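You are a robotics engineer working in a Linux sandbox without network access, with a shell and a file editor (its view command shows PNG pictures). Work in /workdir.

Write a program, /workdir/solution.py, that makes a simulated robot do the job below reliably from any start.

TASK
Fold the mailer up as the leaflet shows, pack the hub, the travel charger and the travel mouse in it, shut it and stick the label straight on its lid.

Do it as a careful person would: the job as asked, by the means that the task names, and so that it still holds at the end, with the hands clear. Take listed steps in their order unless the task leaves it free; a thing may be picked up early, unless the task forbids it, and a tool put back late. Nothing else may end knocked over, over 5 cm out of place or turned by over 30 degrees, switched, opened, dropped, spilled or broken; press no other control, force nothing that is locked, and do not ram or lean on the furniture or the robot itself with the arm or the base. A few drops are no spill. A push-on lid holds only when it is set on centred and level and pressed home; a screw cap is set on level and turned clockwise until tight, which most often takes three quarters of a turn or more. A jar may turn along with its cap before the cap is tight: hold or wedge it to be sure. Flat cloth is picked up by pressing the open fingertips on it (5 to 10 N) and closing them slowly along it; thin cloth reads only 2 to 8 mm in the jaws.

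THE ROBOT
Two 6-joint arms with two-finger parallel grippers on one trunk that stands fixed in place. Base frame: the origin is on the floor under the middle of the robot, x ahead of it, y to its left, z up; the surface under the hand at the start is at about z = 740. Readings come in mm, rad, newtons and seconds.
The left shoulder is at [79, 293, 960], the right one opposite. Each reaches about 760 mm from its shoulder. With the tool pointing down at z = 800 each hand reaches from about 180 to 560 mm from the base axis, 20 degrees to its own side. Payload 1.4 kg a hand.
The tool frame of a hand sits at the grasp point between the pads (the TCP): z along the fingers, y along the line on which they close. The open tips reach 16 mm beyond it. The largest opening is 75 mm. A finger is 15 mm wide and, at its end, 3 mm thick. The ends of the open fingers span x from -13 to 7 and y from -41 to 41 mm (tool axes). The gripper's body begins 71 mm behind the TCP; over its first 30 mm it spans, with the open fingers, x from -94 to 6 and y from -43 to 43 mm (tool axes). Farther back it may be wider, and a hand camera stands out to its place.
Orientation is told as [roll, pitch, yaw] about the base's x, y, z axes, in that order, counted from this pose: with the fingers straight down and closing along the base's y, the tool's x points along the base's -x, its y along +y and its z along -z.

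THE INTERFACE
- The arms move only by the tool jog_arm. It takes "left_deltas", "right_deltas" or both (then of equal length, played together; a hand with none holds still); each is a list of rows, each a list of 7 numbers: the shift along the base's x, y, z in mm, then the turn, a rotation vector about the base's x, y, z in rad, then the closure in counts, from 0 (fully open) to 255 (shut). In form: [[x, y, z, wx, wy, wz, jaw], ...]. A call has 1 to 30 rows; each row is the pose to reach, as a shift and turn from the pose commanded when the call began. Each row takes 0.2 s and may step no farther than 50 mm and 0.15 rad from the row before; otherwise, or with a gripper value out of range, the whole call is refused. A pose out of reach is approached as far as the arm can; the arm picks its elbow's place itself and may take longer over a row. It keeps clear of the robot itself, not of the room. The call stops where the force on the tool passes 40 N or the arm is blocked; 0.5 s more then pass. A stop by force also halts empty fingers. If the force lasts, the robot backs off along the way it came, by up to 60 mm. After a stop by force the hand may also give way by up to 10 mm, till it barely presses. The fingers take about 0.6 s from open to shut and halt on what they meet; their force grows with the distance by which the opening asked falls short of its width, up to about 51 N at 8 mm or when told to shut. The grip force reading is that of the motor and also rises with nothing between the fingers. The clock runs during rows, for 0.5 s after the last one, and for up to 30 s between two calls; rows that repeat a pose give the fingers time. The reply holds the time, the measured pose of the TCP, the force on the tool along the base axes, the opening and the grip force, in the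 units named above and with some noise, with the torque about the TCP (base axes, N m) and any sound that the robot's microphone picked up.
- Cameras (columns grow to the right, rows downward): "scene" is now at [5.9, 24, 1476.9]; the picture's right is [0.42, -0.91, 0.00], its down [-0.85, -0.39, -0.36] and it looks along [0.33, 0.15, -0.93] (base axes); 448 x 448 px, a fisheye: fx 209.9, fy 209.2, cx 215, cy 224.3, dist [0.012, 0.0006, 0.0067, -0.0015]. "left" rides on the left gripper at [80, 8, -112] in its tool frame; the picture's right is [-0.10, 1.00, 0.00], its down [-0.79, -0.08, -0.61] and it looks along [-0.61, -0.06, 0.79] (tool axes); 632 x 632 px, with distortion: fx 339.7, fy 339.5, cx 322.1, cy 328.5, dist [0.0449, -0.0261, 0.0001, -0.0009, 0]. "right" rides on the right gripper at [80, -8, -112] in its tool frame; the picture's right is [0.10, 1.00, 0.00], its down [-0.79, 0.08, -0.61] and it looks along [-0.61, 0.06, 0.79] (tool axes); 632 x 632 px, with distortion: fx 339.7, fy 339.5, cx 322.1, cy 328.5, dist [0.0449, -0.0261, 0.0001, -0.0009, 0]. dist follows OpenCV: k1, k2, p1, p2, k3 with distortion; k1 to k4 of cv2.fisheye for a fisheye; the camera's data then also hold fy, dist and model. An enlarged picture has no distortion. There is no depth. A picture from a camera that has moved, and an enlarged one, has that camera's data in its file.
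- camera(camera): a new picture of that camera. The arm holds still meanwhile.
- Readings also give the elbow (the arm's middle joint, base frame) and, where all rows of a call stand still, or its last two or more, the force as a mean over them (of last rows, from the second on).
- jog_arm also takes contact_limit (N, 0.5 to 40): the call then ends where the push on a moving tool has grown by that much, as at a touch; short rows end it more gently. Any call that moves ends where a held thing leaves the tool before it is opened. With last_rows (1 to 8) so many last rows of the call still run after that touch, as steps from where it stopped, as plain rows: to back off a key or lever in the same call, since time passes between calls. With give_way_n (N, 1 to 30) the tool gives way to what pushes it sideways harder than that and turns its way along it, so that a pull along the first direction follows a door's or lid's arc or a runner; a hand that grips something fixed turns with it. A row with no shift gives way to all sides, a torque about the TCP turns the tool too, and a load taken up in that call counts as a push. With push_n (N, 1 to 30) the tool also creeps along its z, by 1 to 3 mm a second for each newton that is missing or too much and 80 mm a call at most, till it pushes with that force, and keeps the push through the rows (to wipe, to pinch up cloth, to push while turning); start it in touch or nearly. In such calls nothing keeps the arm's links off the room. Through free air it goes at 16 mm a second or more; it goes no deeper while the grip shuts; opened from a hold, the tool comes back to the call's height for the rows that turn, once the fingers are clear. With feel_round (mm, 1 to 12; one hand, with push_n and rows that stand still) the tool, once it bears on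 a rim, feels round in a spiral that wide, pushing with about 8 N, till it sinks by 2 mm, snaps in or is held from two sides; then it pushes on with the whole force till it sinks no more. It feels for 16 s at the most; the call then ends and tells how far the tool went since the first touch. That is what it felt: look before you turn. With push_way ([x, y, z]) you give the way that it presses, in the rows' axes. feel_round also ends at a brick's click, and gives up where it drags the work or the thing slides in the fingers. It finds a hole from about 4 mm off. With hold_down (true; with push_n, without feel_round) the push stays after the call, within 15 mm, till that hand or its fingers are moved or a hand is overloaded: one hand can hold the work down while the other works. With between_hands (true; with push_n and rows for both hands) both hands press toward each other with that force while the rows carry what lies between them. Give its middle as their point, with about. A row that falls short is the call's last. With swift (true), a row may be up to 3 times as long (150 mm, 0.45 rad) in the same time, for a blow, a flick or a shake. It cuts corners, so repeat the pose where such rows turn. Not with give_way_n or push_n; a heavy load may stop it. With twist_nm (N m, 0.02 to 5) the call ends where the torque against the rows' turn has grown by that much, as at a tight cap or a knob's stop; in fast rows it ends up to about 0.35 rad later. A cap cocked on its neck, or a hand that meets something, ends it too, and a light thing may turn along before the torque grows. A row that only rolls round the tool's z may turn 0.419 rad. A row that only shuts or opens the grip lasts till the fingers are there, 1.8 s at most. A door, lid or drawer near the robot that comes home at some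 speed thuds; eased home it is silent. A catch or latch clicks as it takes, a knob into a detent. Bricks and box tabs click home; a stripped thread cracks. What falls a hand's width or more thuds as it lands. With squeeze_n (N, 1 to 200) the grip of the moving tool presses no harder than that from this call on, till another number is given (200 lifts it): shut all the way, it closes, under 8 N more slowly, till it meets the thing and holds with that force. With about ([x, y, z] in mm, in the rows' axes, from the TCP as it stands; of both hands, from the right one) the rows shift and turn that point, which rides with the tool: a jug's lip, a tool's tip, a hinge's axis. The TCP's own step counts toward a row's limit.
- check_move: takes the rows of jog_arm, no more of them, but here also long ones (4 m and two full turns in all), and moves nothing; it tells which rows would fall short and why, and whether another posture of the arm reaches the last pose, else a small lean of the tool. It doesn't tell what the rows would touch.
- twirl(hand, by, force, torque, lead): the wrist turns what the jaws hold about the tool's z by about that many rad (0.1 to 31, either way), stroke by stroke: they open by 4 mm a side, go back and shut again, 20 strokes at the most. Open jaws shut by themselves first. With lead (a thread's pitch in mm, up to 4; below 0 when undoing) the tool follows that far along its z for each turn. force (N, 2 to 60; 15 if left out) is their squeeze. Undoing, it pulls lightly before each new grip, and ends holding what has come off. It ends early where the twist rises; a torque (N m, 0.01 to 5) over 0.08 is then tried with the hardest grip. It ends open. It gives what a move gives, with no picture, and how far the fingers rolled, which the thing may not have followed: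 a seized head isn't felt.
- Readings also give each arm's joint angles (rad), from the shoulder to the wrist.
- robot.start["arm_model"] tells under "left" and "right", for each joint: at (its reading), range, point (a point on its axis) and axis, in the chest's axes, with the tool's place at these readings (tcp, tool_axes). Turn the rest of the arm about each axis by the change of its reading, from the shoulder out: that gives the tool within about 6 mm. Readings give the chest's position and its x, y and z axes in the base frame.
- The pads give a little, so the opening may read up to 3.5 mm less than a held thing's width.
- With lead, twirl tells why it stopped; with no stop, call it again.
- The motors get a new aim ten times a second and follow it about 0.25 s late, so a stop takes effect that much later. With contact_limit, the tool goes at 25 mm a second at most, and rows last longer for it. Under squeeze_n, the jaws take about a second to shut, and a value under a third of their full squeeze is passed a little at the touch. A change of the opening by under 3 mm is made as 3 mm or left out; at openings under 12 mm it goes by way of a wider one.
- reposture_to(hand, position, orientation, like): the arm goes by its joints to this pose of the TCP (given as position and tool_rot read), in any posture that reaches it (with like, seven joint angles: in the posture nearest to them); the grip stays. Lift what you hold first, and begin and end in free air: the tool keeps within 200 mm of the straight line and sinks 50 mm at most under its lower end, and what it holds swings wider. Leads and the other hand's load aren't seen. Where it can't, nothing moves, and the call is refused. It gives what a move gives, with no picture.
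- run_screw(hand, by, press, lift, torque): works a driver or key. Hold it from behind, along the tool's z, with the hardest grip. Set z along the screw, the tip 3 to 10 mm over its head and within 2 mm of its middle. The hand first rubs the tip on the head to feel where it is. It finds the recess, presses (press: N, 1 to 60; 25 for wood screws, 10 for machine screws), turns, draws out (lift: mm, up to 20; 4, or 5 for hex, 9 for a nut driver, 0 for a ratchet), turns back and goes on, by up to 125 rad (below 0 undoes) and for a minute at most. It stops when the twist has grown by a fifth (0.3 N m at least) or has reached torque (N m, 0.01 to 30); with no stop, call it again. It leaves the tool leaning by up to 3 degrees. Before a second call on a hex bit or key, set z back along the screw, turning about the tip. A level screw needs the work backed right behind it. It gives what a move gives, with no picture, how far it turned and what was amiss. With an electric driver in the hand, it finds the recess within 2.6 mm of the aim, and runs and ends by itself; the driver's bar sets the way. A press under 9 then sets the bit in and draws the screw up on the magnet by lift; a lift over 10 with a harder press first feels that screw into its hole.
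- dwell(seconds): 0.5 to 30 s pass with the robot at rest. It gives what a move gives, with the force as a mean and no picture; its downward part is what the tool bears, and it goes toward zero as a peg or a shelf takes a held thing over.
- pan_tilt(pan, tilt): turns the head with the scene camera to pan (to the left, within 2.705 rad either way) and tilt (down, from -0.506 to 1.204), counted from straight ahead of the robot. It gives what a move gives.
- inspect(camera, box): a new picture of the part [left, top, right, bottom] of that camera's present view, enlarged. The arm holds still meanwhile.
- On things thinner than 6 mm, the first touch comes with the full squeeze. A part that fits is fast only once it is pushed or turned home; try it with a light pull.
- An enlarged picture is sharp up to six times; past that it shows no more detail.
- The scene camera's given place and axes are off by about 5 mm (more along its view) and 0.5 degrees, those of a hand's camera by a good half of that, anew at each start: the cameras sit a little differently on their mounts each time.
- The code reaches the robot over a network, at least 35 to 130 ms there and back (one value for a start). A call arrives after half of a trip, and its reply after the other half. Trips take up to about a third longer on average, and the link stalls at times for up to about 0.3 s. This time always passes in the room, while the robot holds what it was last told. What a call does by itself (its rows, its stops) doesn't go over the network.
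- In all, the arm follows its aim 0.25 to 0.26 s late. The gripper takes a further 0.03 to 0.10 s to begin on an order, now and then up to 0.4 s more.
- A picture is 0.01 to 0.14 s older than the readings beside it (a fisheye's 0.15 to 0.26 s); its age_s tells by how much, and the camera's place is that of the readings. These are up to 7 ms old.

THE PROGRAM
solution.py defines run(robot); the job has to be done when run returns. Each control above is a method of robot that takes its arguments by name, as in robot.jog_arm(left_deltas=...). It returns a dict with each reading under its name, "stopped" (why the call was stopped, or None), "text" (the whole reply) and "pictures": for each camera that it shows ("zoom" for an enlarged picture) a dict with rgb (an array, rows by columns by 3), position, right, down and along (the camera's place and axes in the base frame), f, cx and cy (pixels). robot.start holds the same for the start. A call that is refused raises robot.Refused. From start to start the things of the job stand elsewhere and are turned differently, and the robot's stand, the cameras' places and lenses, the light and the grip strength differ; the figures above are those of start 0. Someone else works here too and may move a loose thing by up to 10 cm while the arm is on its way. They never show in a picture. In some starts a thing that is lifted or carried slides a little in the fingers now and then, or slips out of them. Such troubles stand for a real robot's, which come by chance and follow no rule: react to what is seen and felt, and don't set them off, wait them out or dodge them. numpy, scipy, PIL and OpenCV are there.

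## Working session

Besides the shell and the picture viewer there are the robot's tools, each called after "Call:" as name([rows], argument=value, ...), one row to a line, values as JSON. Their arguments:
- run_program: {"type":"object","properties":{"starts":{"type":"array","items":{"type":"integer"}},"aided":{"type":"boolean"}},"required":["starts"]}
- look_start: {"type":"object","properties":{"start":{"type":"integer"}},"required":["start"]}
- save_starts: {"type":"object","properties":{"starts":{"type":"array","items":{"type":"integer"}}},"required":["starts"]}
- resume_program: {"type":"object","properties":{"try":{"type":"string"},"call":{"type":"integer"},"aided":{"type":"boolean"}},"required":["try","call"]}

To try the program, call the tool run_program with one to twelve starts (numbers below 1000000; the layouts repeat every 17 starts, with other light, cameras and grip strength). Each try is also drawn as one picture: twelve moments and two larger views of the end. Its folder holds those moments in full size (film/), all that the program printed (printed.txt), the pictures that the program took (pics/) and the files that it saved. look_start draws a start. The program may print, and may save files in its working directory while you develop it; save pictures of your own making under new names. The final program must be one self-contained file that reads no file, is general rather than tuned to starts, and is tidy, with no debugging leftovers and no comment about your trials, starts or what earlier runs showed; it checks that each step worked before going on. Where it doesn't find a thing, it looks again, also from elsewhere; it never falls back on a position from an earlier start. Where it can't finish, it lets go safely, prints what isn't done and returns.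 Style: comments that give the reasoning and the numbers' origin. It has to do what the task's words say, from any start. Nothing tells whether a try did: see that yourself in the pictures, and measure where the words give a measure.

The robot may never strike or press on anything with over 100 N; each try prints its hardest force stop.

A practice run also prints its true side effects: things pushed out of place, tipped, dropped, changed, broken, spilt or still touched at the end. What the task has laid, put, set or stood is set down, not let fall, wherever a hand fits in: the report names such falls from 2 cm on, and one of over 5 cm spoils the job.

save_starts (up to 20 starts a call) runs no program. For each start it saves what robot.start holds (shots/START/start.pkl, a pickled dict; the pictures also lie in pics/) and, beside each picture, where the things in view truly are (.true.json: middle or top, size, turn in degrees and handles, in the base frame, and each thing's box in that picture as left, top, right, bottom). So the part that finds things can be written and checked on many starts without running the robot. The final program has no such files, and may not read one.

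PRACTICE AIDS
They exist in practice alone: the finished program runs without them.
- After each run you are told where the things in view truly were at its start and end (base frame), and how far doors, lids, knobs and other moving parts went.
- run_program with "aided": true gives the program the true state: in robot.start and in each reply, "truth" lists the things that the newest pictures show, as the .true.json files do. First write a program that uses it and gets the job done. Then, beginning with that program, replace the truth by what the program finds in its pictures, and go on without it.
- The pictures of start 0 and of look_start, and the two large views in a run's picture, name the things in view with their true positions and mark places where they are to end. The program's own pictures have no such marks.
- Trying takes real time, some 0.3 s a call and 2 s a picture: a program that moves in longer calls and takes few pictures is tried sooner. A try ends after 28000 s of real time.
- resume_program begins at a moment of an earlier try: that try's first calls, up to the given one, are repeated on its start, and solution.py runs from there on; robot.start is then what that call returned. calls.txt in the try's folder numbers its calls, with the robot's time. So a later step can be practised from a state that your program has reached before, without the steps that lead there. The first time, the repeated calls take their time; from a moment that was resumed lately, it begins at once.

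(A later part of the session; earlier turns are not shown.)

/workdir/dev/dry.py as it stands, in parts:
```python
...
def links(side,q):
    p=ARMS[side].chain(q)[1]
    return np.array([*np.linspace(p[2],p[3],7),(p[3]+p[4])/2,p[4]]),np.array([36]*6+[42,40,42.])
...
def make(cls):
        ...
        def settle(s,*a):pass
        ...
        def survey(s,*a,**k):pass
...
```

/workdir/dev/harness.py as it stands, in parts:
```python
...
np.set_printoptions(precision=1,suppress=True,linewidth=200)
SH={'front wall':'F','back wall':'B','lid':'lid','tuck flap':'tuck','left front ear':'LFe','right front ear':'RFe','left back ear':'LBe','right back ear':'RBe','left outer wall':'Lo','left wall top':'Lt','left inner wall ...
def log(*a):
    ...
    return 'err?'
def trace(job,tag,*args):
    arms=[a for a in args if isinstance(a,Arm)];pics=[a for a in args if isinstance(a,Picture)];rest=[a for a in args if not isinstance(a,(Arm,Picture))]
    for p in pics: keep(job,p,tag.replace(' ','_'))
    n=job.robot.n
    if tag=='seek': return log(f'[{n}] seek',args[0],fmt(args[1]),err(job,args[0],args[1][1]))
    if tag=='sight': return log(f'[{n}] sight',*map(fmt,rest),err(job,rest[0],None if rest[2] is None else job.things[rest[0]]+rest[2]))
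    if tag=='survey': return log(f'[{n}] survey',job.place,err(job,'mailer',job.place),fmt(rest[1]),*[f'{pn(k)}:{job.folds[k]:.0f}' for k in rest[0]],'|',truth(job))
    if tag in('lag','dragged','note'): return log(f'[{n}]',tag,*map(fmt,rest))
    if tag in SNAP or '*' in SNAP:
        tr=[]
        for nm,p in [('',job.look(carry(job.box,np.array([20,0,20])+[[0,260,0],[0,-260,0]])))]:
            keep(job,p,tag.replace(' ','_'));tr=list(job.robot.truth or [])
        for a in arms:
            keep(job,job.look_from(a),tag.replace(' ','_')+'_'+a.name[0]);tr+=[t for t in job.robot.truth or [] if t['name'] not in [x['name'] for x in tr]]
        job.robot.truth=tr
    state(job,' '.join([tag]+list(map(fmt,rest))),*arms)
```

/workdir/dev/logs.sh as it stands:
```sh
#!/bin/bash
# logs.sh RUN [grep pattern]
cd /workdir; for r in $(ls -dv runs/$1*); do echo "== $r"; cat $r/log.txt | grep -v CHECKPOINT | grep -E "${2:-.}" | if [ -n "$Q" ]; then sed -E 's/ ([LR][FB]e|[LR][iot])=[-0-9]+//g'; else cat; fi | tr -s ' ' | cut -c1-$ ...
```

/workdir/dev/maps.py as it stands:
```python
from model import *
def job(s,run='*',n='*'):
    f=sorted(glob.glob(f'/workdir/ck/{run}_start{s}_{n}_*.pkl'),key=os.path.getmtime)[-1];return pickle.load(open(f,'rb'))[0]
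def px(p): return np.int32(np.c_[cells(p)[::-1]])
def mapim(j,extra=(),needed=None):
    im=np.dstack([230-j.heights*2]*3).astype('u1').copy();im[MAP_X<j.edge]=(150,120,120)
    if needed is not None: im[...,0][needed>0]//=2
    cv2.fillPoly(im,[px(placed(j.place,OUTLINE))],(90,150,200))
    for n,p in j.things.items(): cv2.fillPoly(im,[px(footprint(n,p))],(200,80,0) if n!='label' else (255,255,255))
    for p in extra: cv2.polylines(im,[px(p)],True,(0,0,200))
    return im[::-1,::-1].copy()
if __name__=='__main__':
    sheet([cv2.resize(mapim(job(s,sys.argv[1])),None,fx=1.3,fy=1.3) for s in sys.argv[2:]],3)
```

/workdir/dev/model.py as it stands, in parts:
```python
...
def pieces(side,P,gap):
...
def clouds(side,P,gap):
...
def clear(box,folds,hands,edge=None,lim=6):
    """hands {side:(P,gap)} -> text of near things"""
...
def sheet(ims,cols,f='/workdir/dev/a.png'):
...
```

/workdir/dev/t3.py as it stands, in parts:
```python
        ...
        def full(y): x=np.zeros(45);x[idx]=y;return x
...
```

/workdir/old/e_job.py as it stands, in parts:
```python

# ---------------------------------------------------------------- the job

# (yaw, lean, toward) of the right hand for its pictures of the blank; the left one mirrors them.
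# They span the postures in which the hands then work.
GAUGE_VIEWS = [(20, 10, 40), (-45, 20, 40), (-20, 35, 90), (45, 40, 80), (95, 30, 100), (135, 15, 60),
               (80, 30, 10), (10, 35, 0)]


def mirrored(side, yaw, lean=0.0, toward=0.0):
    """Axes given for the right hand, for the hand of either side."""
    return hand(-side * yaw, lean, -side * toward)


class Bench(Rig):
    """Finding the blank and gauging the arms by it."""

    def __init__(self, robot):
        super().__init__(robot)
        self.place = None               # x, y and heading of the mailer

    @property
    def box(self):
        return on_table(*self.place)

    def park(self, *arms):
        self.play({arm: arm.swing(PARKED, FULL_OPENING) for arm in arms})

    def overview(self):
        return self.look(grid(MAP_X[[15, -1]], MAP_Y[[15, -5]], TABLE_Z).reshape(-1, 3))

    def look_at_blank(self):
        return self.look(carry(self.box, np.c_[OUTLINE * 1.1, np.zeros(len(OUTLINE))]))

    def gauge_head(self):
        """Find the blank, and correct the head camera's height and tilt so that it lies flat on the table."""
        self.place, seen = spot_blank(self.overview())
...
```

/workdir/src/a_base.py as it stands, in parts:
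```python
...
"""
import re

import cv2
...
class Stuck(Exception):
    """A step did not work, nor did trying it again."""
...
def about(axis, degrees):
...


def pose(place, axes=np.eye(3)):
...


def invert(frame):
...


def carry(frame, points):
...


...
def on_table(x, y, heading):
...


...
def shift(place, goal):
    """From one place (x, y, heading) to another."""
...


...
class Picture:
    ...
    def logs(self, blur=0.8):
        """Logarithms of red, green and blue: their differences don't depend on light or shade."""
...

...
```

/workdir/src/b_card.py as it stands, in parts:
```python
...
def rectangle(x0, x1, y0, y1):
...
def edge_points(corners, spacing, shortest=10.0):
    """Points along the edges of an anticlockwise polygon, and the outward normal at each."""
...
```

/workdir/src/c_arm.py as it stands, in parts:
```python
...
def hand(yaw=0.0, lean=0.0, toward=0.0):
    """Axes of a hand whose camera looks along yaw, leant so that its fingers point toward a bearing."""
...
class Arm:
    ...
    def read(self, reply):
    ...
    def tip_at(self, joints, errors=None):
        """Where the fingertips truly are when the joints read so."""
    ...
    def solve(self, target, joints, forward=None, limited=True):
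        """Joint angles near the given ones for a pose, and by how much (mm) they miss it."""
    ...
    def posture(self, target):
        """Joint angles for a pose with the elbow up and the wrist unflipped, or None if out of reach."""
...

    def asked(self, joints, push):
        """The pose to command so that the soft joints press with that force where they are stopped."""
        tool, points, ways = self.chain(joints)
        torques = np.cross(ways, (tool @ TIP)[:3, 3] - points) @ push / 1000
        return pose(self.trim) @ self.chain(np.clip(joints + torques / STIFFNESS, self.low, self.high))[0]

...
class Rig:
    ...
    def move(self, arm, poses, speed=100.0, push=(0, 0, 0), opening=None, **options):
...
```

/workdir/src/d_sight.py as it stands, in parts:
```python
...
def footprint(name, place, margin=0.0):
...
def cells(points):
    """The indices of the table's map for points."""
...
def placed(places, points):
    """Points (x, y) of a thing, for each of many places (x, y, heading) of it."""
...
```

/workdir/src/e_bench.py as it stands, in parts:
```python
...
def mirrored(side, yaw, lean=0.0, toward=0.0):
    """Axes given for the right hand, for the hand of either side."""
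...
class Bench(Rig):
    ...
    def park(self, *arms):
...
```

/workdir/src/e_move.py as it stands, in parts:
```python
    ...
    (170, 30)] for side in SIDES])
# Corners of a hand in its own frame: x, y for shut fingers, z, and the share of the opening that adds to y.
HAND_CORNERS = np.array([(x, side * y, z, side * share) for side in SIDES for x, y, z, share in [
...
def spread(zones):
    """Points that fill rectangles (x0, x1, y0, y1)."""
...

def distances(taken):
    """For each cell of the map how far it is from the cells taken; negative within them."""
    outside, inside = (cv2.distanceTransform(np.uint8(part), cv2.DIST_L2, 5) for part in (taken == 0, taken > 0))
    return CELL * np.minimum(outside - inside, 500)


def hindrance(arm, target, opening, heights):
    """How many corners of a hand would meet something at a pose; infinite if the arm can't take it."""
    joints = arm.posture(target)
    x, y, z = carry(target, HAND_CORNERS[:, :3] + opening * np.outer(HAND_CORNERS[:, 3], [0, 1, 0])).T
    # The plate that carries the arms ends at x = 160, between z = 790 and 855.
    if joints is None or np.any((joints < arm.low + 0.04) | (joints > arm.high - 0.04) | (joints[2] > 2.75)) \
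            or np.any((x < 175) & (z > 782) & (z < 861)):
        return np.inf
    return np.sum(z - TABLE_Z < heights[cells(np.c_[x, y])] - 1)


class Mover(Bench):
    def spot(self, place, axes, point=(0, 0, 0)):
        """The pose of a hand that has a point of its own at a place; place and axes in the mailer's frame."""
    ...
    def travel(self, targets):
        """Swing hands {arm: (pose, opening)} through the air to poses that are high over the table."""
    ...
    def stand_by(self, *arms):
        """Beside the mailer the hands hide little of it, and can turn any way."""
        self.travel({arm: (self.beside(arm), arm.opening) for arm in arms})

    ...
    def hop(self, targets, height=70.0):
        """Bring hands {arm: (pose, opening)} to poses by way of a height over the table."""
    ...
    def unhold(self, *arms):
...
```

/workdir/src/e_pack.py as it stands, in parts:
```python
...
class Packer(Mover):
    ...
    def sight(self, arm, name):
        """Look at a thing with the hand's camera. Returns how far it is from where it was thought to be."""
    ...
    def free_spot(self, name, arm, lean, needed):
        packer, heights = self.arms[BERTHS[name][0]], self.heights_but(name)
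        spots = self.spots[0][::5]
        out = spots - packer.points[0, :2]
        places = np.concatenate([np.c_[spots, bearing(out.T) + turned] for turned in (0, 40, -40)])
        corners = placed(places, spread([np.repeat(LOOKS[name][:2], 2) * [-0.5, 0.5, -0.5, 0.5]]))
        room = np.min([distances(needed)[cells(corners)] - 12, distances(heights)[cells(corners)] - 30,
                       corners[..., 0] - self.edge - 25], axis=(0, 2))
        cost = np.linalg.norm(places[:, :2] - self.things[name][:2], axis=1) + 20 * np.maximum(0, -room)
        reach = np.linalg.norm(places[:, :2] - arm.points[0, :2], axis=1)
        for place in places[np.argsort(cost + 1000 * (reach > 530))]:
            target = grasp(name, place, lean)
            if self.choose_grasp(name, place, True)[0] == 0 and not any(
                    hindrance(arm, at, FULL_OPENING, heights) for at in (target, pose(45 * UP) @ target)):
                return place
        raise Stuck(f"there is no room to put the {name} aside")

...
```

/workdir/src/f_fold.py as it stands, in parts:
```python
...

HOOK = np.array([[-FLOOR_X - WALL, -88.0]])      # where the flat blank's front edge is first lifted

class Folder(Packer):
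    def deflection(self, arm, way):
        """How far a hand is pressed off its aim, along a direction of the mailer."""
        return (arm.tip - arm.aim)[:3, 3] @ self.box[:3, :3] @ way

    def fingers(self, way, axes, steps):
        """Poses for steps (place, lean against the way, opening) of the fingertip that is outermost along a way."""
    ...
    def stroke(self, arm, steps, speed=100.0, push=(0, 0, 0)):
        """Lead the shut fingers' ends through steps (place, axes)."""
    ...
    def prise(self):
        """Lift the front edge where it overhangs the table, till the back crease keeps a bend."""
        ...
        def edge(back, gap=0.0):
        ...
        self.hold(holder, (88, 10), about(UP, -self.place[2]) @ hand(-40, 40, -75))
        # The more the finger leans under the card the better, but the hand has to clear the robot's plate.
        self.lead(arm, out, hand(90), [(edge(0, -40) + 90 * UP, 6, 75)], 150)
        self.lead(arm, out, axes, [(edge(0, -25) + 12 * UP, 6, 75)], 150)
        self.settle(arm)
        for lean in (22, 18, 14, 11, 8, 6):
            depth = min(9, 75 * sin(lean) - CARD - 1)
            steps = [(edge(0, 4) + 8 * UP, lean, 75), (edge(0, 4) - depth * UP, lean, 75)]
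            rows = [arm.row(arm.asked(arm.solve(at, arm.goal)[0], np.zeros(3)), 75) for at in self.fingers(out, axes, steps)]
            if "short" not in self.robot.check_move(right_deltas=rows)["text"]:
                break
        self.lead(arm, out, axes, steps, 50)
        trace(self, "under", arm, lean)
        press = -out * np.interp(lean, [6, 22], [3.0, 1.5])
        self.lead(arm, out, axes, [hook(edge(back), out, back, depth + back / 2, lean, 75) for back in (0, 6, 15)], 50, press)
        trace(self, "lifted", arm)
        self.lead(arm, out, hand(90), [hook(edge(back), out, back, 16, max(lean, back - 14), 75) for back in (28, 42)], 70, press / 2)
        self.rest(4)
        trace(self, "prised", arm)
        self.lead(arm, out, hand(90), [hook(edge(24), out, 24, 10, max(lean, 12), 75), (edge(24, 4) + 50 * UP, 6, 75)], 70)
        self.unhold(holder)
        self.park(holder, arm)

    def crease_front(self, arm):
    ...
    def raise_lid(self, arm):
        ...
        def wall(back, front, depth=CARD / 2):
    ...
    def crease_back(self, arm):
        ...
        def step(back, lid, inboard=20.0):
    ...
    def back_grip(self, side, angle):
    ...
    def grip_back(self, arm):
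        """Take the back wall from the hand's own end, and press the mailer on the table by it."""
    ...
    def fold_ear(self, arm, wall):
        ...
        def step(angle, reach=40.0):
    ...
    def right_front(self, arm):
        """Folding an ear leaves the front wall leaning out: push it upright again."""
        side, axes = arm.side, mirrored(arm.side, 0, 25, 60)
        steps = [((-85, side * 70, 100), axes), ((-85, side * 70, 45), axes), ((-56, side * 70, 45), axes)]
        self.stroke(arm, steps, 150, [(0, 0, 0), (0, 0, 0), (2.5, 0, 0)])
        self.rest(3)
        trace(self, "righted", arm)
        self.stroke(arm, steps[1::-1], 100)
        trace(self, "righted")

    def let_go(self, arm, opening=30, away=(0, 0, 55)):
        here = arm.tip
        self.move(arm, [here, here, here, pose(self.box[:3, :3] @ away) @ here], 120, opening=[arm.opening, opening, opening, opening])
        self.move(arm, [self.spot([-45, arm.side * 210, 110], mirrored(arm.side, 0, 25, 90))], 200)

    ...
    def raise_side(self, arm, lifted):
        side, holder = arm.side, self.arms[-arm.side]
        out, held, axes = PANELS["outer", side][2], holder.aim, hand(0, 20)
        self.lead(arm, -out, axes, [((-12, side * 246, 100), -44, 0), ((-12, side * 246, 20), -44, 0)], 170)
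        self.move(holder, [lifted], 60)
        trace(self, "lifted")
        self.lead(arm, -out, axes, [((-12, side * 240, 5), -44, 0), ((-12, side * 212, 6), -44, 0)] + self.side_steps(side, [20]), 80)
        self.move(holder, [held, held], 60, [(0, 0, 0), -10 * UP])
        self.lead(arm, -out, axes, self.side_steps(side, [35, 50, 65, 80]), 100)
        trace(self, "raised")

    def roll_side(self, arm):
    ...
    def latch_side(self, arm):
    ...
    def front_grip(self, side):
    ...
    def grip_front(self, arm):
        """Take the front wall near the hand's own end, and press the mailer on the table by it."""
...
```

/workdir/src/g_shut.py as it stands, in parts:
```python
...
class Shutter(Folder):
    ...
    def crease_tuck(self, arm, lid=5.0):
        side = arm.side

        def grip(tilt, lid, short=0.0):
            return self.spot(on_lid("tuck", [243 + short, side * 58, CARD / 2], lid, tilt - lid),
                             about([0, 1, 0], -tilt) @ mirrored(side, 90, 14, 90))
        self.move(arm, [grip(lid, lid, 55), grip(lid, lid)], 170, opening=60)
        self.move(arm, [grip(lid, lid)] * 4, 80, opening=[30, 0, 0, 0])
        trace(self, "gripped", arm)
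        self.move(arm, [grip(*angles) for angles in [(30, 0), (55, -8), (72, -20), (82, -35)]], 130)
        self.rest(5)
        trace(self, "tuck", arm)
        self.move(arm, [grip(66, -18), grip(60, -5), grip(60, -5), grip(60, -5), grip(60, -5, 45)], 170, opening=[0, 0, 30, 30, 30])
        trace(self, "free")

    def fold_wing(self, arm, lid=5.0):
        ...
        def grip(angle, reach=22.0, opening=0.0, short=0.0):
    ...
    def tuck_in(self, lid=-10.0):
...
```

View /workdir/dev/a.png

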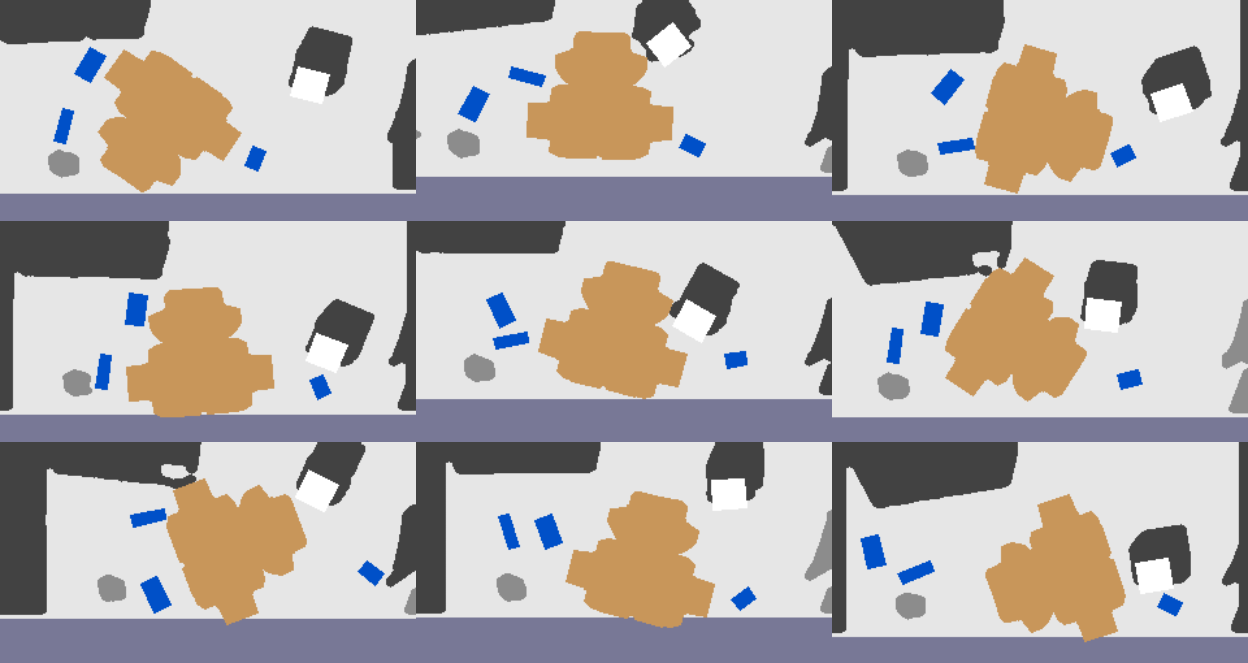

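```bash
cd /workdir && cat > dev/zones.py <<'EOF'
from dry import *
D=make(Shutter)
def sidef(s): return {('outer',s):90,('rim',s):80,('inner',s):100,('front ear',s):90,('back ear',s):90}
W={'front':85,'back':82,'lid':6};TR={'front':90,'back':90,'lid':5,**sidef(1),**sidef(-1)};WG={**TR,('wing',1):87,('wing',-1):87,'tuck':64,'lid':-10};SHUT={**WG,'lid':90,'tuck':90}
def mk(place,f={}):
    j=D(place,f);j.robot.check_move=lambda **k:{'text':''};L,R=j.arms[1],j.arms[-1];j.stand_by(L,R);j.steps=[];return j,L,R
def s_prise(j,L,R): j.park=lambda *a:None;j.prise()
def s_front(j,L,R): j.crease_front(R);j.raise_lid(R);j.crease_back(R);j.unhold(L)
def s_frontL(j,L,R): s_front(j,R,L)
def s_left(j,L,R):
    j.grip_back(R);j.fold_ear(L,'front');j.fold_ear(L,'back');j.right_front(L);up=j.back_grip(RIGHT,72)
    j.raise_side(L,pose(up[:3,3]+18*UP+[0,-9,0],about(j.box[:3,0],5)@up[:3,:3]));j.roll_side(L);j.latch_side(L);j.let_go(L,48,(0,0,0));j.let_go(R,60,(5,-100,40))
def s_right(j,L,R):
    j.grip_front(L);j.fold_ear(R,'front');j.fold_ear(R,'back');up=j.front_grip(LEFT)
    j.raise_side(R,pose(up[:3,3]+14*UP,about(j.box[:3,0],-5)@up[:3,:3]));j.roll_side(R);j.let_go(L);j.latch_side(R);j.let_go(R,45)
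def s_flaps(j,L,R):
    j.grip_front(R);j.fold_wing(L);j.let_go(L,0,(0,30,10));j.let_go(R);j.grip_front(L);j.fold_wing(R);j.crease_tuck(R);j.let_go(R,30,(0,-40,0));j.let_go(L)
def s_shut(j,L,R): j.tuck_in();j.let_go(L,0,(10,100,70));j.let_go(R)
ST=dict(prise=(s_prise,{}),front=(s_front,{}),frontL=(s_frontL,{}),left=(s_left,W),right=(s_right,{**W,**sidef(1)}),flaps=(s_flaps,TR),shut=(s_shut,WG))
def pts(j):
    o=[];last={}
    for qs,gaps,box,f in j.steps:
        for k in SIDES:
            if last.get(k) is not qs[k]:
                last[k]=qs[k];o+=[v[::4] for v in clouds(k,invert(box)@ARMS[k].tip_at(qs[k]),gaps[k]).values()]
                c,r=links(k,qs[k]);o.append(carry(invert(box),c)-r[:,None]*UP)
    return np.vstack(o)
def margins(j):
    m=99;pl=99;last={};w=''
    for qs,gaps,box,f in j.steps:
        for k in SIDES:
            if last.get(k) is not qs[k]:
                last[k]=qs[k];mm=np.degrees(np.minimum(qs[k]-ARMS[k].low,ARMS[k].high-qs[k]));mm[2]=min(mm[2],165-np.degrees(qs[k][2]))
                if mm.min()<m: m=mm.min();w='LR'[k<0]+str(mm.argmin()+1)
                p=carry(ARMS[k].tip_at(qs[k]),np.vstack(pieces(k,np.eye(4),gaps[k])));pl=min(pl,np.maximum(p[:,0]-158,np.maximum(p[:,2]-855,790-p[:,2])).min())
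    return f'{w}:{m:2.0f}/{pl:3.0f}'
if __name__=='__main__':
  if sys.argv[1]=='z':
    ims=[]
    for n in sys.argv[2:]:
        f,F=ST[n];j,L,R=mk((353,-15,0),F);f(j,L,R);p=pts(j);im=np.full((350,450,3),255,np.uint8)
        def px(p): return np.int32(np.c_[225-p[:,1]/2,200-p[:,0]/2])
        for h,c in((TALL+3,(120,200,255)),(LOW+3,(0,0,220)),(26,(80,0,0))):
            for u in np.unique(px(p[p[:,2]<h]),axis=0): cv2.circle(im,u.tolist(),2,c,-1)
        for x in range(-300,401,100): cv2.line(im,(0,200-x//2),(450,200-x//2),(170,170,170) if x else (0,0,0))
        for y in range(-400,401,100): cv2.line(im,(225-y//2,0),(225-y//2,350),(170,170,170) if y else (0,0,0))
        cv2.polylines(im,[px(OUTLINE)],True,(0,120,0));cv2.putText(im,n,(3,13),0,.45,(0,0,0));ims.append(im)
    sheet(ims,3)
  else:
    for n in sys.argv[2:]:
        print(n,list(range(-120,121,30)))
        for x in (325,350,380,410):
            o=[]
            for y in range(-120,121,30):
                try: j,L,R=mk((x,y,0));ST[n][0](j,L,R);o.append(margins(j))
                except Stuck as e: o.append(f'  --{str(e)[4]}{len(j.steps):3d} ')
            print(x,*o)
EOF
cd dev; time python3 zones.py z prise front left right flaps shut; (python3 zones.py r prise front left > /tmp/z1 & python3 zones.py r right flaps shut > /tmp/z2; wait; cat /tmp/z1 /tmp/z2)
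```

```text
prise [-120, -90, -60, -30, 0, 30, 60, 90, 120]
325 R3: 3/ -3 R3: 9/ -3 R3:15/ -3 R3:22/ -3 R3:29/ -3 R4:35/ -3 R4:33/ -3 R4:30/ -3 R4:27/ -3
350 R3: 6/ 22 R3:12/ 22 R3:18/ 22 R3:25/ 22 R3:31/ 22 R4:35/ 22 R4:32/ 22 R4:29/ 22 R4:25/ 22
380 R3:11/ 46 R3:16/ 46 R3:22/ 46 R3:28/ 46 R3:35/ 46 R4:33/ 46 R4:31/ 46 R4:27/ 46 R4:23/ 46
410 R3:17/ 76 R3:21/ 76 R3:27/ 76 R3:33/ 76 R4:34/ 76 R4:32/ 76 R4:29/ 76 R4:25/ 76 R4:21/ 76
front [-120, -90, -60, -30, 0, 30, 60, 90, 120]
325 R4: 4/ -6 R4:11/ -6 R4:17/ -6 R3:22/ -6 R4:21/ -6 R4:17/ -6 R4:13/ -6 R4: 8/ -6   --r118 
350   --r206  R4: 5/ 19 R4:12/ 19 R4:18/ 19 R4:17/ 19 R4:14/ 19 R4: 9/ 19 R4: 2/ 19   --r 54 
380   --l  2    --l  2  R4: 1/ 43 R4: 8/ 43 R4:13/ 43 R4: 8/ 43 R4: 2/ 43   --r 54    --r 54 
410   --l  2    --l  2    --l  2    --l  2    --l  2    --l  2    --l  2    --l  1    --l  2 
left [-120, -90, -60, -30, 0, 30, 60, 90, 120]
325   --l 23  L3:-3/  1 L3:-5/  1 L3:-7/  1 L3:-7/  1 L3:-7/  1 L3:-5/  1   --r  0    --r  0 
350 L6: 0/ 13 L3: 3/ 13 L3: 0/ 13 L3:-1/ 13 L3:-1/ 13 L3:-1/ 13 R6: 0/ 13   --r  0    --r  0 
380 L6: 3/ 13 L6: 6/ 13 L3: 7/ 13 L3: 6/ 13 L3: 6/ 13 L3: 6/ 13 R6: 2/ 13   --r  0    --r  0 
410 R4: 1/ 41 R4: 7/ 41 R4:12/ 41 L3:13/ 41 L3:13/ 41 R6: 9/ 41 R6: 4/ 41 R6: 0/ 41   --r  0 
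right [-120, -90, -60, -30, 0, 30, 60, 90, 120]
325 R3: 3/  1 R3:-1/  1 R3:-5/  1 R3:-7/  1 R3:-7/  1 R3:-7/  1 R3:-5/  1 R3:-3/  1   --r 22 
350 R3: 8/ 25 R3: 4/ 25 R3: 1/ 25 R3:-1/ 25 R3:-1/ 25 R3:-1/ 25 R3: 0/ 25 R3: 3/ 25 R6: 0/ 25
380 R3:14/ 42 R3:10/ 42 R3: 7/ 42 R3: 6/ 42 R3: 6/ 42 R3: 6/ 42 R3: 7/ 42 R6: 6/ 42 R6: 3/ 42
410 R3:20/ 64 R3:17/ 64 R3:14/ 64 R3:13/ 64 R3:13/ 64 R3:13/ 64 R6:13/ 64 R6: 9/ 64 R4: 3/ 64
flaps [-120, -90, -60, -30, 0, 30, 60, 90, 120]
325   --r168    --r168    --r168  R4: 0/ 27 R4: 5/ 27 R4:10/ 27 L3:11/ 27 R4: 8/ 27 R4: 1/ 27
350   --r168    --r168    --r168  R4: 3/ 33 R4: 7/ 33 R4:12/ 33 R4: 9/ 33 R4: 3/ 33   --r151 
380   --r168  R4: 0/ 47 R4: 2/ 47 R4: 6/ 47 R4:10/ 47 R4: 7/ 47 R4: 2/ 47   --r151    --r151 
410 R4: 1/ 61 R4: 3/ 61 R4: 6/ 61 R4: 7/ 61 R4: 4/ 61   --r151    --r151    --r151    --r151 
shut [-120, -90, -60, -30, 0, 30, 60, 90, 120]
325 R3:11/ 37 R3:16/ 37 R3:22/ 37 R4:26/ 37 L4:21/ 37 L4:15/ 37 L4: 8/ 37 L4: 1/ 37   --l  0 
350 R3:14/ 60 R3:19/ 60 R4:25/ 60 R4:23/ 60 L4:17/ 60 L4:10/ 60 L4: 3/ 60   --l  0    --l  0 
380 R3:19/ 83 R4:22/ 83 R4:21/ 83 L4:17/ 83 L4:10/ 83 L4: 3/ 83   --l  0    --l  0    --l  0 
410 R4:19/ 99 R4:18/ 99 L4:15/ 99 L4: 7/ 99 L4: 0/ 99   --l  0    --l  0    --l  0    --l  0 
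real	0m2.201s
user	0m2.352s
sys	0m0.052s
```

View /workdir/dev/a.png

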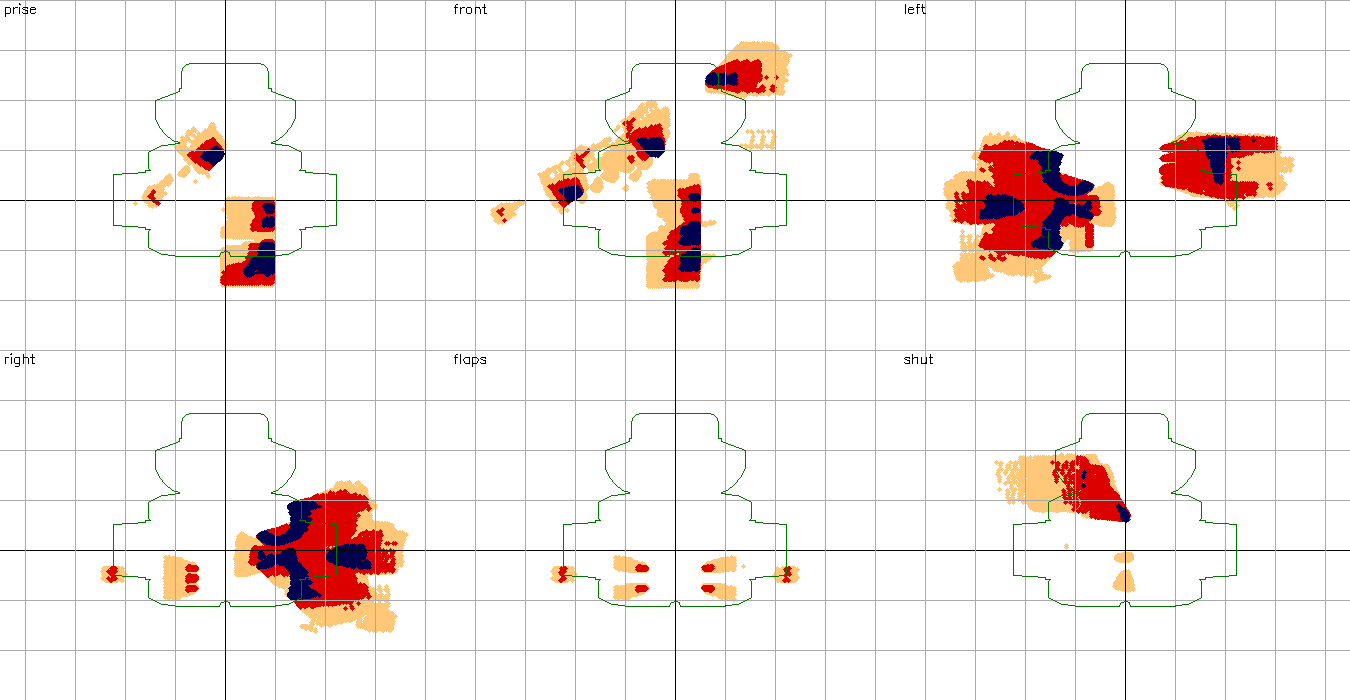

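```bash
cd /workdir
python3 - <<'EOF'
import re
def sub(p,a,b,n=1):
    s=open(p).read();assert a in s,(p,a);open(p,'w').write(s.replace(a,b) if n==0 else s.replace(a,b,n))
open('/workdir/dev/ed.py','w').write('''def sub(p,a,b,n=1):
    p='/workdir/src/'+p+'.py' if '/' not in p else p
    s=open(p).read();assert a in s,(p,a);open(p,'w').write(s.replace(a,b) if n==0 else s.replace(a,b,n))
def redef(p,name,new):
    """replace a whole def (method or function)"""
    import re
    p='/workdir/src/'+p+'.py';s=open(p).read();m=re.search(r'^( *)def '+name+r'\\(.*\\n(?:(?:\\1 +.*)?\\n)*',s,re.M);assert m,name
    body=m[0].rstrip('\\n');open(p,'w').write(s[:m.start()]+new.strip('\\n')+(m[0][len(body):] if new.strip() else '')+s[m.end():])
''')
import sys;sys.path.insert(0,'/workdir/dev')
from ed import *
sub('a_base','import re\n','import copy\nimport re\n')
s=open('/workdir/src/e_move.py').read()
a=s.index('# Corners of a hand');b=s.index('def distances')
s=s[:a]+'''# Lines along a hand's edges, in its own frame: x from and to, y with shut fingers, z, and the share
# of the opening that adds to y. Fingers first, then their rail, the motors and the camera.
HAND_POINTS = np.array([(x, side * y, z, side * share) for side in SIDES for x0, x1, y, z, share in [
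    (-5, 6, 3, 0, 0.5), (-30, 6, 10, -26, 0.5), (-52, 6, 19, -47, 0.5), (-93, 6, 24, -66, 0.5),
    (-82, -3, 43, -82, 0), (-82, -3, 43, -102, 0), (-74, -14, 22, -165, 0), (-78, -10, 24, -235, 0),
    (72, 102, 20, -124, 0), (72, 102, 20, -154, 0)] for x in np.linspace(x0, x1, 2 + (x1 - x0) // 40)])
USUAL_PLACE = np.array([355.0, -10.0, 0.0])     # of the mailer: both hands have the most play round it


def hand_points(tip, opening):
    return carry(tip, HAND_POINTS[:, :3] + opening * np.outer(HAND_POINTS[:, 3], [0, 1, 0]))


def off_plate(points):
    """How far points keep from the plate that carries the arms."""
    return np.max([points[:, 0] - 158, points[:, 2] - 855, 790 - points[:, 2]], 0).min()


'''+s[b:]
open('/workdir/src/e_move.py','w').write(s)
redef('e_move','hindrance','''
def hindrance(arm, target, opening, heights):
    """How many points of a hand would meet something at a pose; infinite if the arm can't take it."""
    joints, points = arm.posture(target), hand_points(target, opening)
    if joints is None or arm.leeway(joints) < 0.04 or off_plate(points) < 10:
        return np.inf
    return np.sum(points[:, 2] - TABLE_Z < heights[cells(points)] - 1)
''')
sub('c_arm','    def asked(self','''    def leeway(self, joints):
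        return np.minimum(joints - self.low, self.high - joints).min()

    def asked(self''')
redef('e_move','station','''
    def rehearse(self, step, place):
        """Go through step(job) in the mind, with the mailer at a place.

        Returns the least leeway of any joint and the points through which the hands pass."""
        twin, moves = copy.copy(self), []
        twin.place, twin.arms = np.array(place), {side: copy.copy(arm) for side, arm in self.arms.items()}

        def play(plans, **_):
            for arm, plan in plans.items():
                moves.extend((arm, joints, opening) for joints, _, opening in plan)
                arm.joints, arm.push, arm.opening = plan[-1]
                arm.goal = arm.joints
            return "heard: click, click"
        twin.play = play
        twin.settle = twin.rest = twin.survey = twin.expect = twin.allows = twin.sight = lambda *_: True
        try:
            twin.stand_by(*twin.arms.values())
            moves.clear()
            step(twin)
        except Stuck:
            return -1.0, None
        return (min(arm.leeway(joints) for arm, joints, _ in moves),
                np.concatenate([hand_points(arm.tip_at(joints), opening) for arm, joints, opening in moves]))

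    def station(self, step, shape, before, places=STATIONS, plate=8.0):
        """Choose where the mailer, which covers a shape, is to lie for a step.

        Returns the cost of that place, the place, and the points through which the hands pass."""
        cost = np.linalg.norm((places - USUAL_PLACE) * [1.5, 1, 3], axis=1)
        cost += 50 * np.any(places != before, 1)
        cost += 1e4 * (placed(places, PANELS["floor"][3])[..., 0].min(1) < self.edge - 10)
        for first in places[np.argsort(cost)]:
            if (points := self.rehearse(step, first)[1]) is not None:
                break
        else:
            raise Stuck("the arms can't reach round the mailer")
        points = np.r_[np.unique(6 * np.round(carry(invert(on_table(*first)), points) / 6), axis=0), edge_points(shape, 25)[0]]
        for height in (LOW, TALL):
            room = distances(self.heights >= height)
            cost += [12 * max(0, 14 - room[cells(placed(place, points[points[:, 2] < height]))].min()) for place in places]
        best = (np.inf,)
        for _ in range(40):
            i = cost.argmin()
            if cost[i] >= best[0]:
                break
            leeway, points = self.rehearse(step, places[i])
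            lack = np.inf if points is None else 3000 * max(0, 0.05 - leeway) + 20 * max(0, plate - off_plate(points))
            best = min(best, (cost[i] + lack, places[i], points), key=lambda choice: choice[0])
            # Places near a poor one are likely to be poor too.
            cost += min(lack, 100) * np.exp(-np.sum(((places - places[i]) / [15, 25, 8]) ** 2, 1))
            cost[i] = np.inf
        return best

    def expect(self, worked, trouble):
        if not worked:
            raise Stuck(trouble)

    def allows(self, arm, poses, opening):
        """Would the robot let a hand go through the poses?"""
        rows = [arm.row(arm.asked(arm.solve(at, arm.goal)[0], np.zeros(3)), opening) for at in poses]
        return "short" not in self.robot.check_move(**{arm.name + "_deltas": rows})["text"]
''')
sub('e_move','''round it

''','''round it
STATIONS = np.mgrid[325:426:10, -150:131:10, -25:11:5].reshape(3, -1).T.astype(float)

''')
sub('f_fold','''            rows = [arm.row(arm.asked(arm.solve(at, arm.goal)[0], np.zeros(3)), 75) for at in self.fingers(out, axes, steps)]
            if "short" not in self.robot.check_move(right_deltas=rows)["text"]:''','''            if self.allows(arm, self.fingers(out, axes, steps), 75):''')
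sub('f_fold','''        self.unhold(holder)
        self.park(holder, arm)
''','''        self.unhold(holder)
''')
sub('e_pack','''spread([np.repeat(LOOKS[name][:2], 2) * [-0.5, 0.5, -0.5, 0.5]])''','''edge_points(footprint(name, (0, 0, 0)), 20)[0]''')
redef('f_fold','deflection','')
redef('f_fold','grip_back','''
    def raise_walls(self, side):
        """Steps 1 and 2 of the leaflet, with the hand of one side at work and the other holding."""
        arm, holder = self.arms[side], self.arms[-side]
        self.crease_front(arm)
        self.raise_lid(arm)
        self.crease_back(arm)
        self.unhold(holder)
        self.stand_by(arm, holder)
        self.folds = {"front": 85, "back": 82, "lid": 6}
        self.survey("lid")

    def has_card(self, arm):
        return 1.2 < arm.gap < 4.5

    def take_along(self, arm, goal):
        """Slide the mailer to a place by the wall that a hand grips."""
        held, way = invert(self.box) @ arm.aim, shift(self.place, goal)
        if np.any(abs(way) > [8, 8, 3]):
            self.move(arm, [on_table(*(self.place + share * way)) @ held for share in (0.25, 0.5, 0.75, 1)], 80)
            self.place = self.place + way

    def grip_back(self, arm, goal):
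        """Take the back wall from the hand's own end, bring the mailer to a place and press it on the table."""
        target = self.back_grip(arm.side, 81)
        near = pose(5 * self.box[:3, 0]) @ target
        beside = pose(arm.side * 100 * self.box[:3, 1] + 20 * UP) @ near
        self.move(arm, [pose(40 * UP) @ beside, beside, near], 170, opening=66)
        self.settle(arm)
        self.move(arm, [target] * 4, 80, opening=[36, 0, 0, 0])
        self.expect(self.has_card(arm), "the back wall isn't in the jaws")
        self.take_along(arm, goal)
        self.move(arm, [self.back_grip(arm.side, 87)], 80, -10 * UP)
        trace(self, "back gripped", arm)
        self.survey("lid")
''')
redef('f_fold','grip_front','''
    def grip_front(self, arm, goal):
        """Take the front wall near the hand's own end, bring the mailer to a place and press it on the table."""
        target = self.front_grip(arm.side)
        self.hop({arm: (pose(35 * UP) @ target, 36)}, 90)
        self.move(arm, [target] * 4, 80, opening=[36, 0, 0, 0])
        self.expect(self.has_card(arm), "the front wall isn't in the jaws")
        self.take_along(arm, goal)
        self.move(arm, [arm.aim], 80, -10 * UP)
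        trace(self, "front gripped", arm)
        self.survey("lid")

    def first_side(self, side, goal):
        arm, holder = self.arms[side], self.arms[-side]
        self.grip_back(holder, goal)
        self.fold_ear(arm, "front")
        self.fold_ear(arm, "back")
        self.right_front(arm)
        self.raise_side(arm, pose(18 * UP - side * 9 * self.box[:3, 1]) @ self.back_grip(-side, 72))
        self.roll_side(arm)
        self.expect(self.latch_side(arm) >= 2, "the side wall's tabs didn't click")
        self.let_go(arm, 45)
        self.let_go(holder, 60, (5, -side * 100, 40))
        self.folds = {**self.folds, "front": 88, "back": 87, **rolled(side)}
        self.survey("lid")

    def second_side(self, side, goal):
        arm, holder = self.arms[side], self.arms[-side]
        self.grip_front(holder, goal)
        self.fold_ear(arm, "front")
        self.fold_ear(arm, "back")
        self.raise_side(arm, pose(14 * UP) @ holder.aim)
        self.roll_side(arm)
        self.let_go(holder)
        self.expect(self.latch_side(arm) >= 2, "the side wall's tabs didn't click")
        self.let_go(arm, 45)
        self.folds = {**self.folds, "front": 90, "back": 89, **rolled(side)}
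        self.survey("lid")
''')
sub('f_fold','''        self.move(holder, [lifted], 60)
''','''        self.move(holder, [pose(lifted[:3, 3], about(self.box[:3, 0], side * 5) @ lifted[:3, :3])], 60)
''')
sub('f_fold','''HOOK = np''','''def rolled(side):
    """The folds of a finished side wall."""
    return {("outer", side): 90, ("rim", side): 80, ("inner", side): 100, ("front ear", side): 90, ("back ear", side): 90}


HOOK = np''')
sub('f_fold','''        self.stroke(arm, steps[1::-1], 100)
        trace(self, "righted")
''','''        self.stroke(arm, steps[1::-1], 100)
''')
sub('f_fold','''self.spot([-45, arm.side * 210, 110], mirrored(arm.side, 0, 25, 90))''','self.beside(arm)')
sub('f_fold','''        trace(self, "gripped", arm)
''','''        trace(self, "gripped", arm)
        self.expect(self.has_card(arm), "the front wall isn't in the jaws")
''',0)
redef('g_shut','both','')
open('/workdir/src/g_shut.py','a').write('''
    def fold_flaps(self, goal):
        """Step 6 of the leaflet: the lid's wings and its tuck flap."""
        for side in SIDES:
            arm, holder = self.arms[side], self.arms[-side]
            self.grip_front(holder, goal)
            self.fold_wing(arm)
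            self.folds = {**self.folds, ("wing", side): 87}
            if side == RIGHT:
                self.crease_tuck(arm)
                self.folds = {**self.folds, "tuck": 64, "lid": -10}
            self.let_go(arm, 30, (0, side * 35, 5))
            self.let_go(holder)
            self.survey("lid", "tuck", ("wing", side))

    def shut(self):
        self.tuck_in()
        self.let_go(self.arms[LEFT], 0, (10, 100, 70))
        self.let_go(self.arms[RIGHT])
        self.folds = {**self.folds, "tuck": 90, "lid": 90}
        self.survey("lid", "tuck")
''')
open('/workdir/src/h_label.py','w').write('''

# ---------------------------------------------------------------- the label
# Its frame lies under its middle, with x from its free lip toward the feeder's back.

LIP = -15.0                         # from here forward the label stands out from the feeder
LABEL_Y = -21.0                     # the leaflet draws it this far right of the lid's middle
LID_Z = 57.5
# Ways to hold the lip: the corner (the fingers' slanting edges point away from the label), the turn of
# the hand within the plane of its pads, and the lean of that plane from upright. Plainest first.
LABEL_GRIPS = sorted(((corner, skew, lean) for corner in SIDES for skew in range(-30, 46, 15) for lean in (55, 50, 45)),
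                     key=lambda grip: 10 * (grip[0] != LEFT) + abs(grip[1]) + 4 * (55 - grip[2]))


def pinch(grip, x, y, z, roll=0.0, opening=0.0):
    """The pose, in the label's frame, of a hand whose lower fingertip is at a place; y counts toward its corner."""
    corner, skew, lean = grip
    return pose(np.array([x, corner * y, z]) + opening / 2 * np.array([cos(lean), 0, sin(lean)]),
                about([1, 0, 0], corner * roll) @ about([0, -1, 0], lean) @ hand(90 * corner, skew, 90))


class Labeller(Shutter):
    def peel(self, grip):
        """Lift the lip's corner with the lower finger, pinch it, and peel the label off from that corner."""
        arm, lean = self.arms[RIGHT], grip[2]

        def at(*step):
            return on_table(*self.things["label"]) @ pinch(grip, *step)
        self.travel({arm: (at(-70, 41, 125, 0, 26), FULL_OPENING)})
        self.move(arm, [at(-65, 41, 100, 0, 26)] * 2)
        self.expect(self.sight(arm, "label") < 20, "the label isn't where it was")
        self.move(arm, [at(-65, 41, 100, 0, 26), at(-62, 41, 66, 0, 26)], 100, opening=26)
        self.settle(arm)
        self.move(arm, [at(-38, 41, 66, 0, 26), at(-33, 41, 77, 0, 20), at(-28, 41, 83, 0, 6)], 40, opening=[26, 20, 6])
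        x, z = LIP - 15 * sin(lean), 75 + 15 * cos(lean)
        self.move(arm, [at(x, 41, z)] * 2, opening=0, squeeze_n=7)
        trace(self, "pinched", arm)
        self.move(arm, [at(x + ahead, y, z + up, roll) for up, ahead, y, roll in [
            (8, 2, 41, 5), (18, 5, 38, 10), (30, 8, 32, 14), (42, 10, 24, 17), (56, 12, 15, 20), (75, 12, 5, 20),
            (100, 10, 0, 10)]], 40)
        trace(self, "peeled", arm)

    def lay(self, grip):
        """Set the hanging label's far edge on the lid, lower it like a flap, pin it and let go."""
        arm, pinner, (corner, _, lean) = self.arms[RIGHT], self.arms[LEFT], grip

        def at(slope, roll=0.0, above=0.0):
            return self.box @ pose([0, LABEL_Y, LID_Z + above]) @ pinch(
                grip, 45.5 - 60.7 * cos(slope) - 15 * sin(lean), 41, 60.7 * sin(slope) + 15 * cos(lean), roll)
        self.move(arm, [at(49, -6, 50), at(49, -6, 15)], 120)
        self.settle(arm)
        trace(self, "near", arm)
        self.move(arm, [at(45, -5), at(30, -2), at(15), at(2)], 30)
        trace(self, "laid", arm)
        axes = mirrored(LEFT, 90, 25, 95)
        self.stroke(pinner, [((20, 120, 150), axes), ((5, LABEL_Y, 100), axes), ((0, LABEL_Y, 66), axes)], 150)
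        self.settle(pinner)
        self.stroke(pinner, [((0, LABEL_Y, LID_Z), axes)], 30, -5 * UP)
        self.move(arm, [at(2), at(2) @ pose([0, 0, -30])], 40, opening=9, squeeze_n=200)
        trace(self, "out", arm, pinner)
        self.move(arm, [pose(40 * UP - 60 * self.box[:3, 1]) @ arm.aim, self.beside(arm)], 150)
        self.unhold(pinner)
        for x, ys in ((0, (-20, -41, 20, 41)), (30, range(41, -42, -20)), (-28, range(-41, 42, 20))):
            for y in ys:
                dab = [((x, LABEL_Y + y, LID_Z + z), axes) for z in (22 if x < 0 else 10, 0, 0, 10)]
                self.stroke(pinner, dab, 100, np.outer([0, 0, -5, 0], UP))
        self.let_go(pinner, 0, (0, 50, 30))
        trace(self, "stuck")
''')
open('/workdir/src/i_job.py','w').write('''

# ---------------------------------------------------------------- the job

WALLS_SHAPE = np.array(rectangle(-65, 75, -223, 223), float)    # what the mailer covers with two walls up
BOX_SHAPE = np.array(rectangle(-60, 85, -140, 140), float)


class Job(Labeller):
    def edge_places(self):
        """Places of the blank with its hook point just over the table's edge.

        A near edge leaves the hand no room to lean toward the robot's plate, so there the blank lies askew."""
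        heading, overhang = (-30, 5) if self.edge < 235 else (0, 10)
        x = self.edge - overhang - placed([0, 0, heading], HOOK)[0, 0]
        return np.array([(x, y, heading) for y in range(-110, 91, 10)])

    def plan(self):
        """Choose a place for each step, and the hands that work in it."""
        def best(choices):
            choice = min(choices, key=lambda choice: choice[0][0])
            trace(self, "note", choice[0][:2], choice[1:])
            self.expect(choice[0][0] < np.inf, "there is no room to fold the mailer")
            return choice

        def walls(side, first):
            return lambda job: (job.raise_walls(side), job.grip_back(job.arms[-first], job.place))
        prise = best([(self.station(Job.prise, OUTLINE, self.place, self.edge_places(), -np.inf),)])[0]
        walls, self.wall_side, self.first = best(
            (self.station(walls(side, first), OUTLINE, prise[1]), side, first) for side in (RIGHT, LEFT) for first in SIDES)
        one = best([(self.station(lambda job: job.first_side(self.first, job.place), WALLS_SHAPE, walls[1]),)])[0]
        two = best([(self.station(lambda job: job.second_side(-self.first, job.place), BOX_SHAPE, one[1]),)])[0]
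        shut = best([(self.station(lambda job: (job.fold_flaps(job.place), job.shut()), BOX_SHAPE, two[1]),)])[0]
        self.stations = prise, walls, one, two, shut
''')
EOF
sed -i 's/^def trace(job,tag,\*args):/def trace(job,tag,*args):\n    if "play" in job.__dict__: return/' dev/harness.py
cat > dev/t25.py <<'EOF'
from maps import *
import harness
harness.trace=lambda j,t,*a: None if 'play' in j.__dict__ else print('  ',*map(fmt,a),end='')
for s in sys.argv[1:]:
    j=job(s,'079');j.__class__=Job;t=time.time();print(s,end='');j.plan();print(' %.0fs'%(time.time()-t))
EOF
cd dev; (python3 t25.py 0 1 2 3 >/tmp/z1 2>&1 & python3 t25.py 4 5 6 7 8 > /tmp/z2 2>&1; wait; cat /tmp/z1 /tmp/z2 | tr -s ' ')
```

```text
0 (142.32,[341.3 -10. -30. ]) () (50.00,[355. -10. 0.]) (-1,1) (0.00,[355. -10. 0.]) () (0.00,[355. -10. 0.]) () (0.00,[355. -10. 0.]) () 7s
1 (52.25,[356.5 -10. 0. ]) () (50.00,[355. -10. 0.]) (1,1) (0.00,[355. -10. 0.]) () (0.00,[355. -10. 0.]) () (0.00,[355. -10. 0.]) () 19s
2 (144.73,[335.3 -10. -30. ]) () (65.00,[355. -10. -5.]) (-1,1) (15.00,[355. -10. -5.]) () (44.90,[355. -10. -5.]) () (15.00,[355. -10. -5.]) () 14s
3 (143.42,[338.3 -10. -30. ]) () (65.00,[355. -10. -5.]) (-1,1) (15.00,[355. -10. -5.]) () (94.05,[355. 20. 10.]) () (42.43,[355. 20. 10.]) () 16s
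4 (53.75,[352.5 -10. 0. ]) () (60.00,[355. 0. 0.]) (1,-1) (151.64,[365. 90. 0.]) () (50.00,[355. -10. 0.]) () (0.00,[355. -10. 0.]) () 18s
5 (163.86,[331.3 50. -30. ]) () (192.34,[335. 90. -5.]) (-1,-1) (174.43,[355. 110. 5.]) () (50.00,[355. -10. 0.]) () (0.00,[355. -10. 0.]) () 19s
6 (70.13,[356.5 -30. 0. ]) () (75.00,[355. -30. -5.]) (-1,1) (150.63,[ 355. -100. -15.]) () (65.00,[355. -10. 5.]) () (83.96,[355. -10. 5.]) () 14s
7 (58.25,[360.5 -10. 0. ]) () (50.00,[355. -10. 0.]) (1,1) (110.21,[355. -50. -15.]) () (50.00,[355. -10. 0.]) () (0.00,[355. -10. 0.]) () 7s
8 (144.27,[336.3 -10. -30. ]) () (65.00,[355. -10. -5.]) (-1,-1) (122.67,[335. 50. 0.]) () (65.00,[355. -10. -5.]) () (15.00,[355. -10. -5.]) () 14s
```

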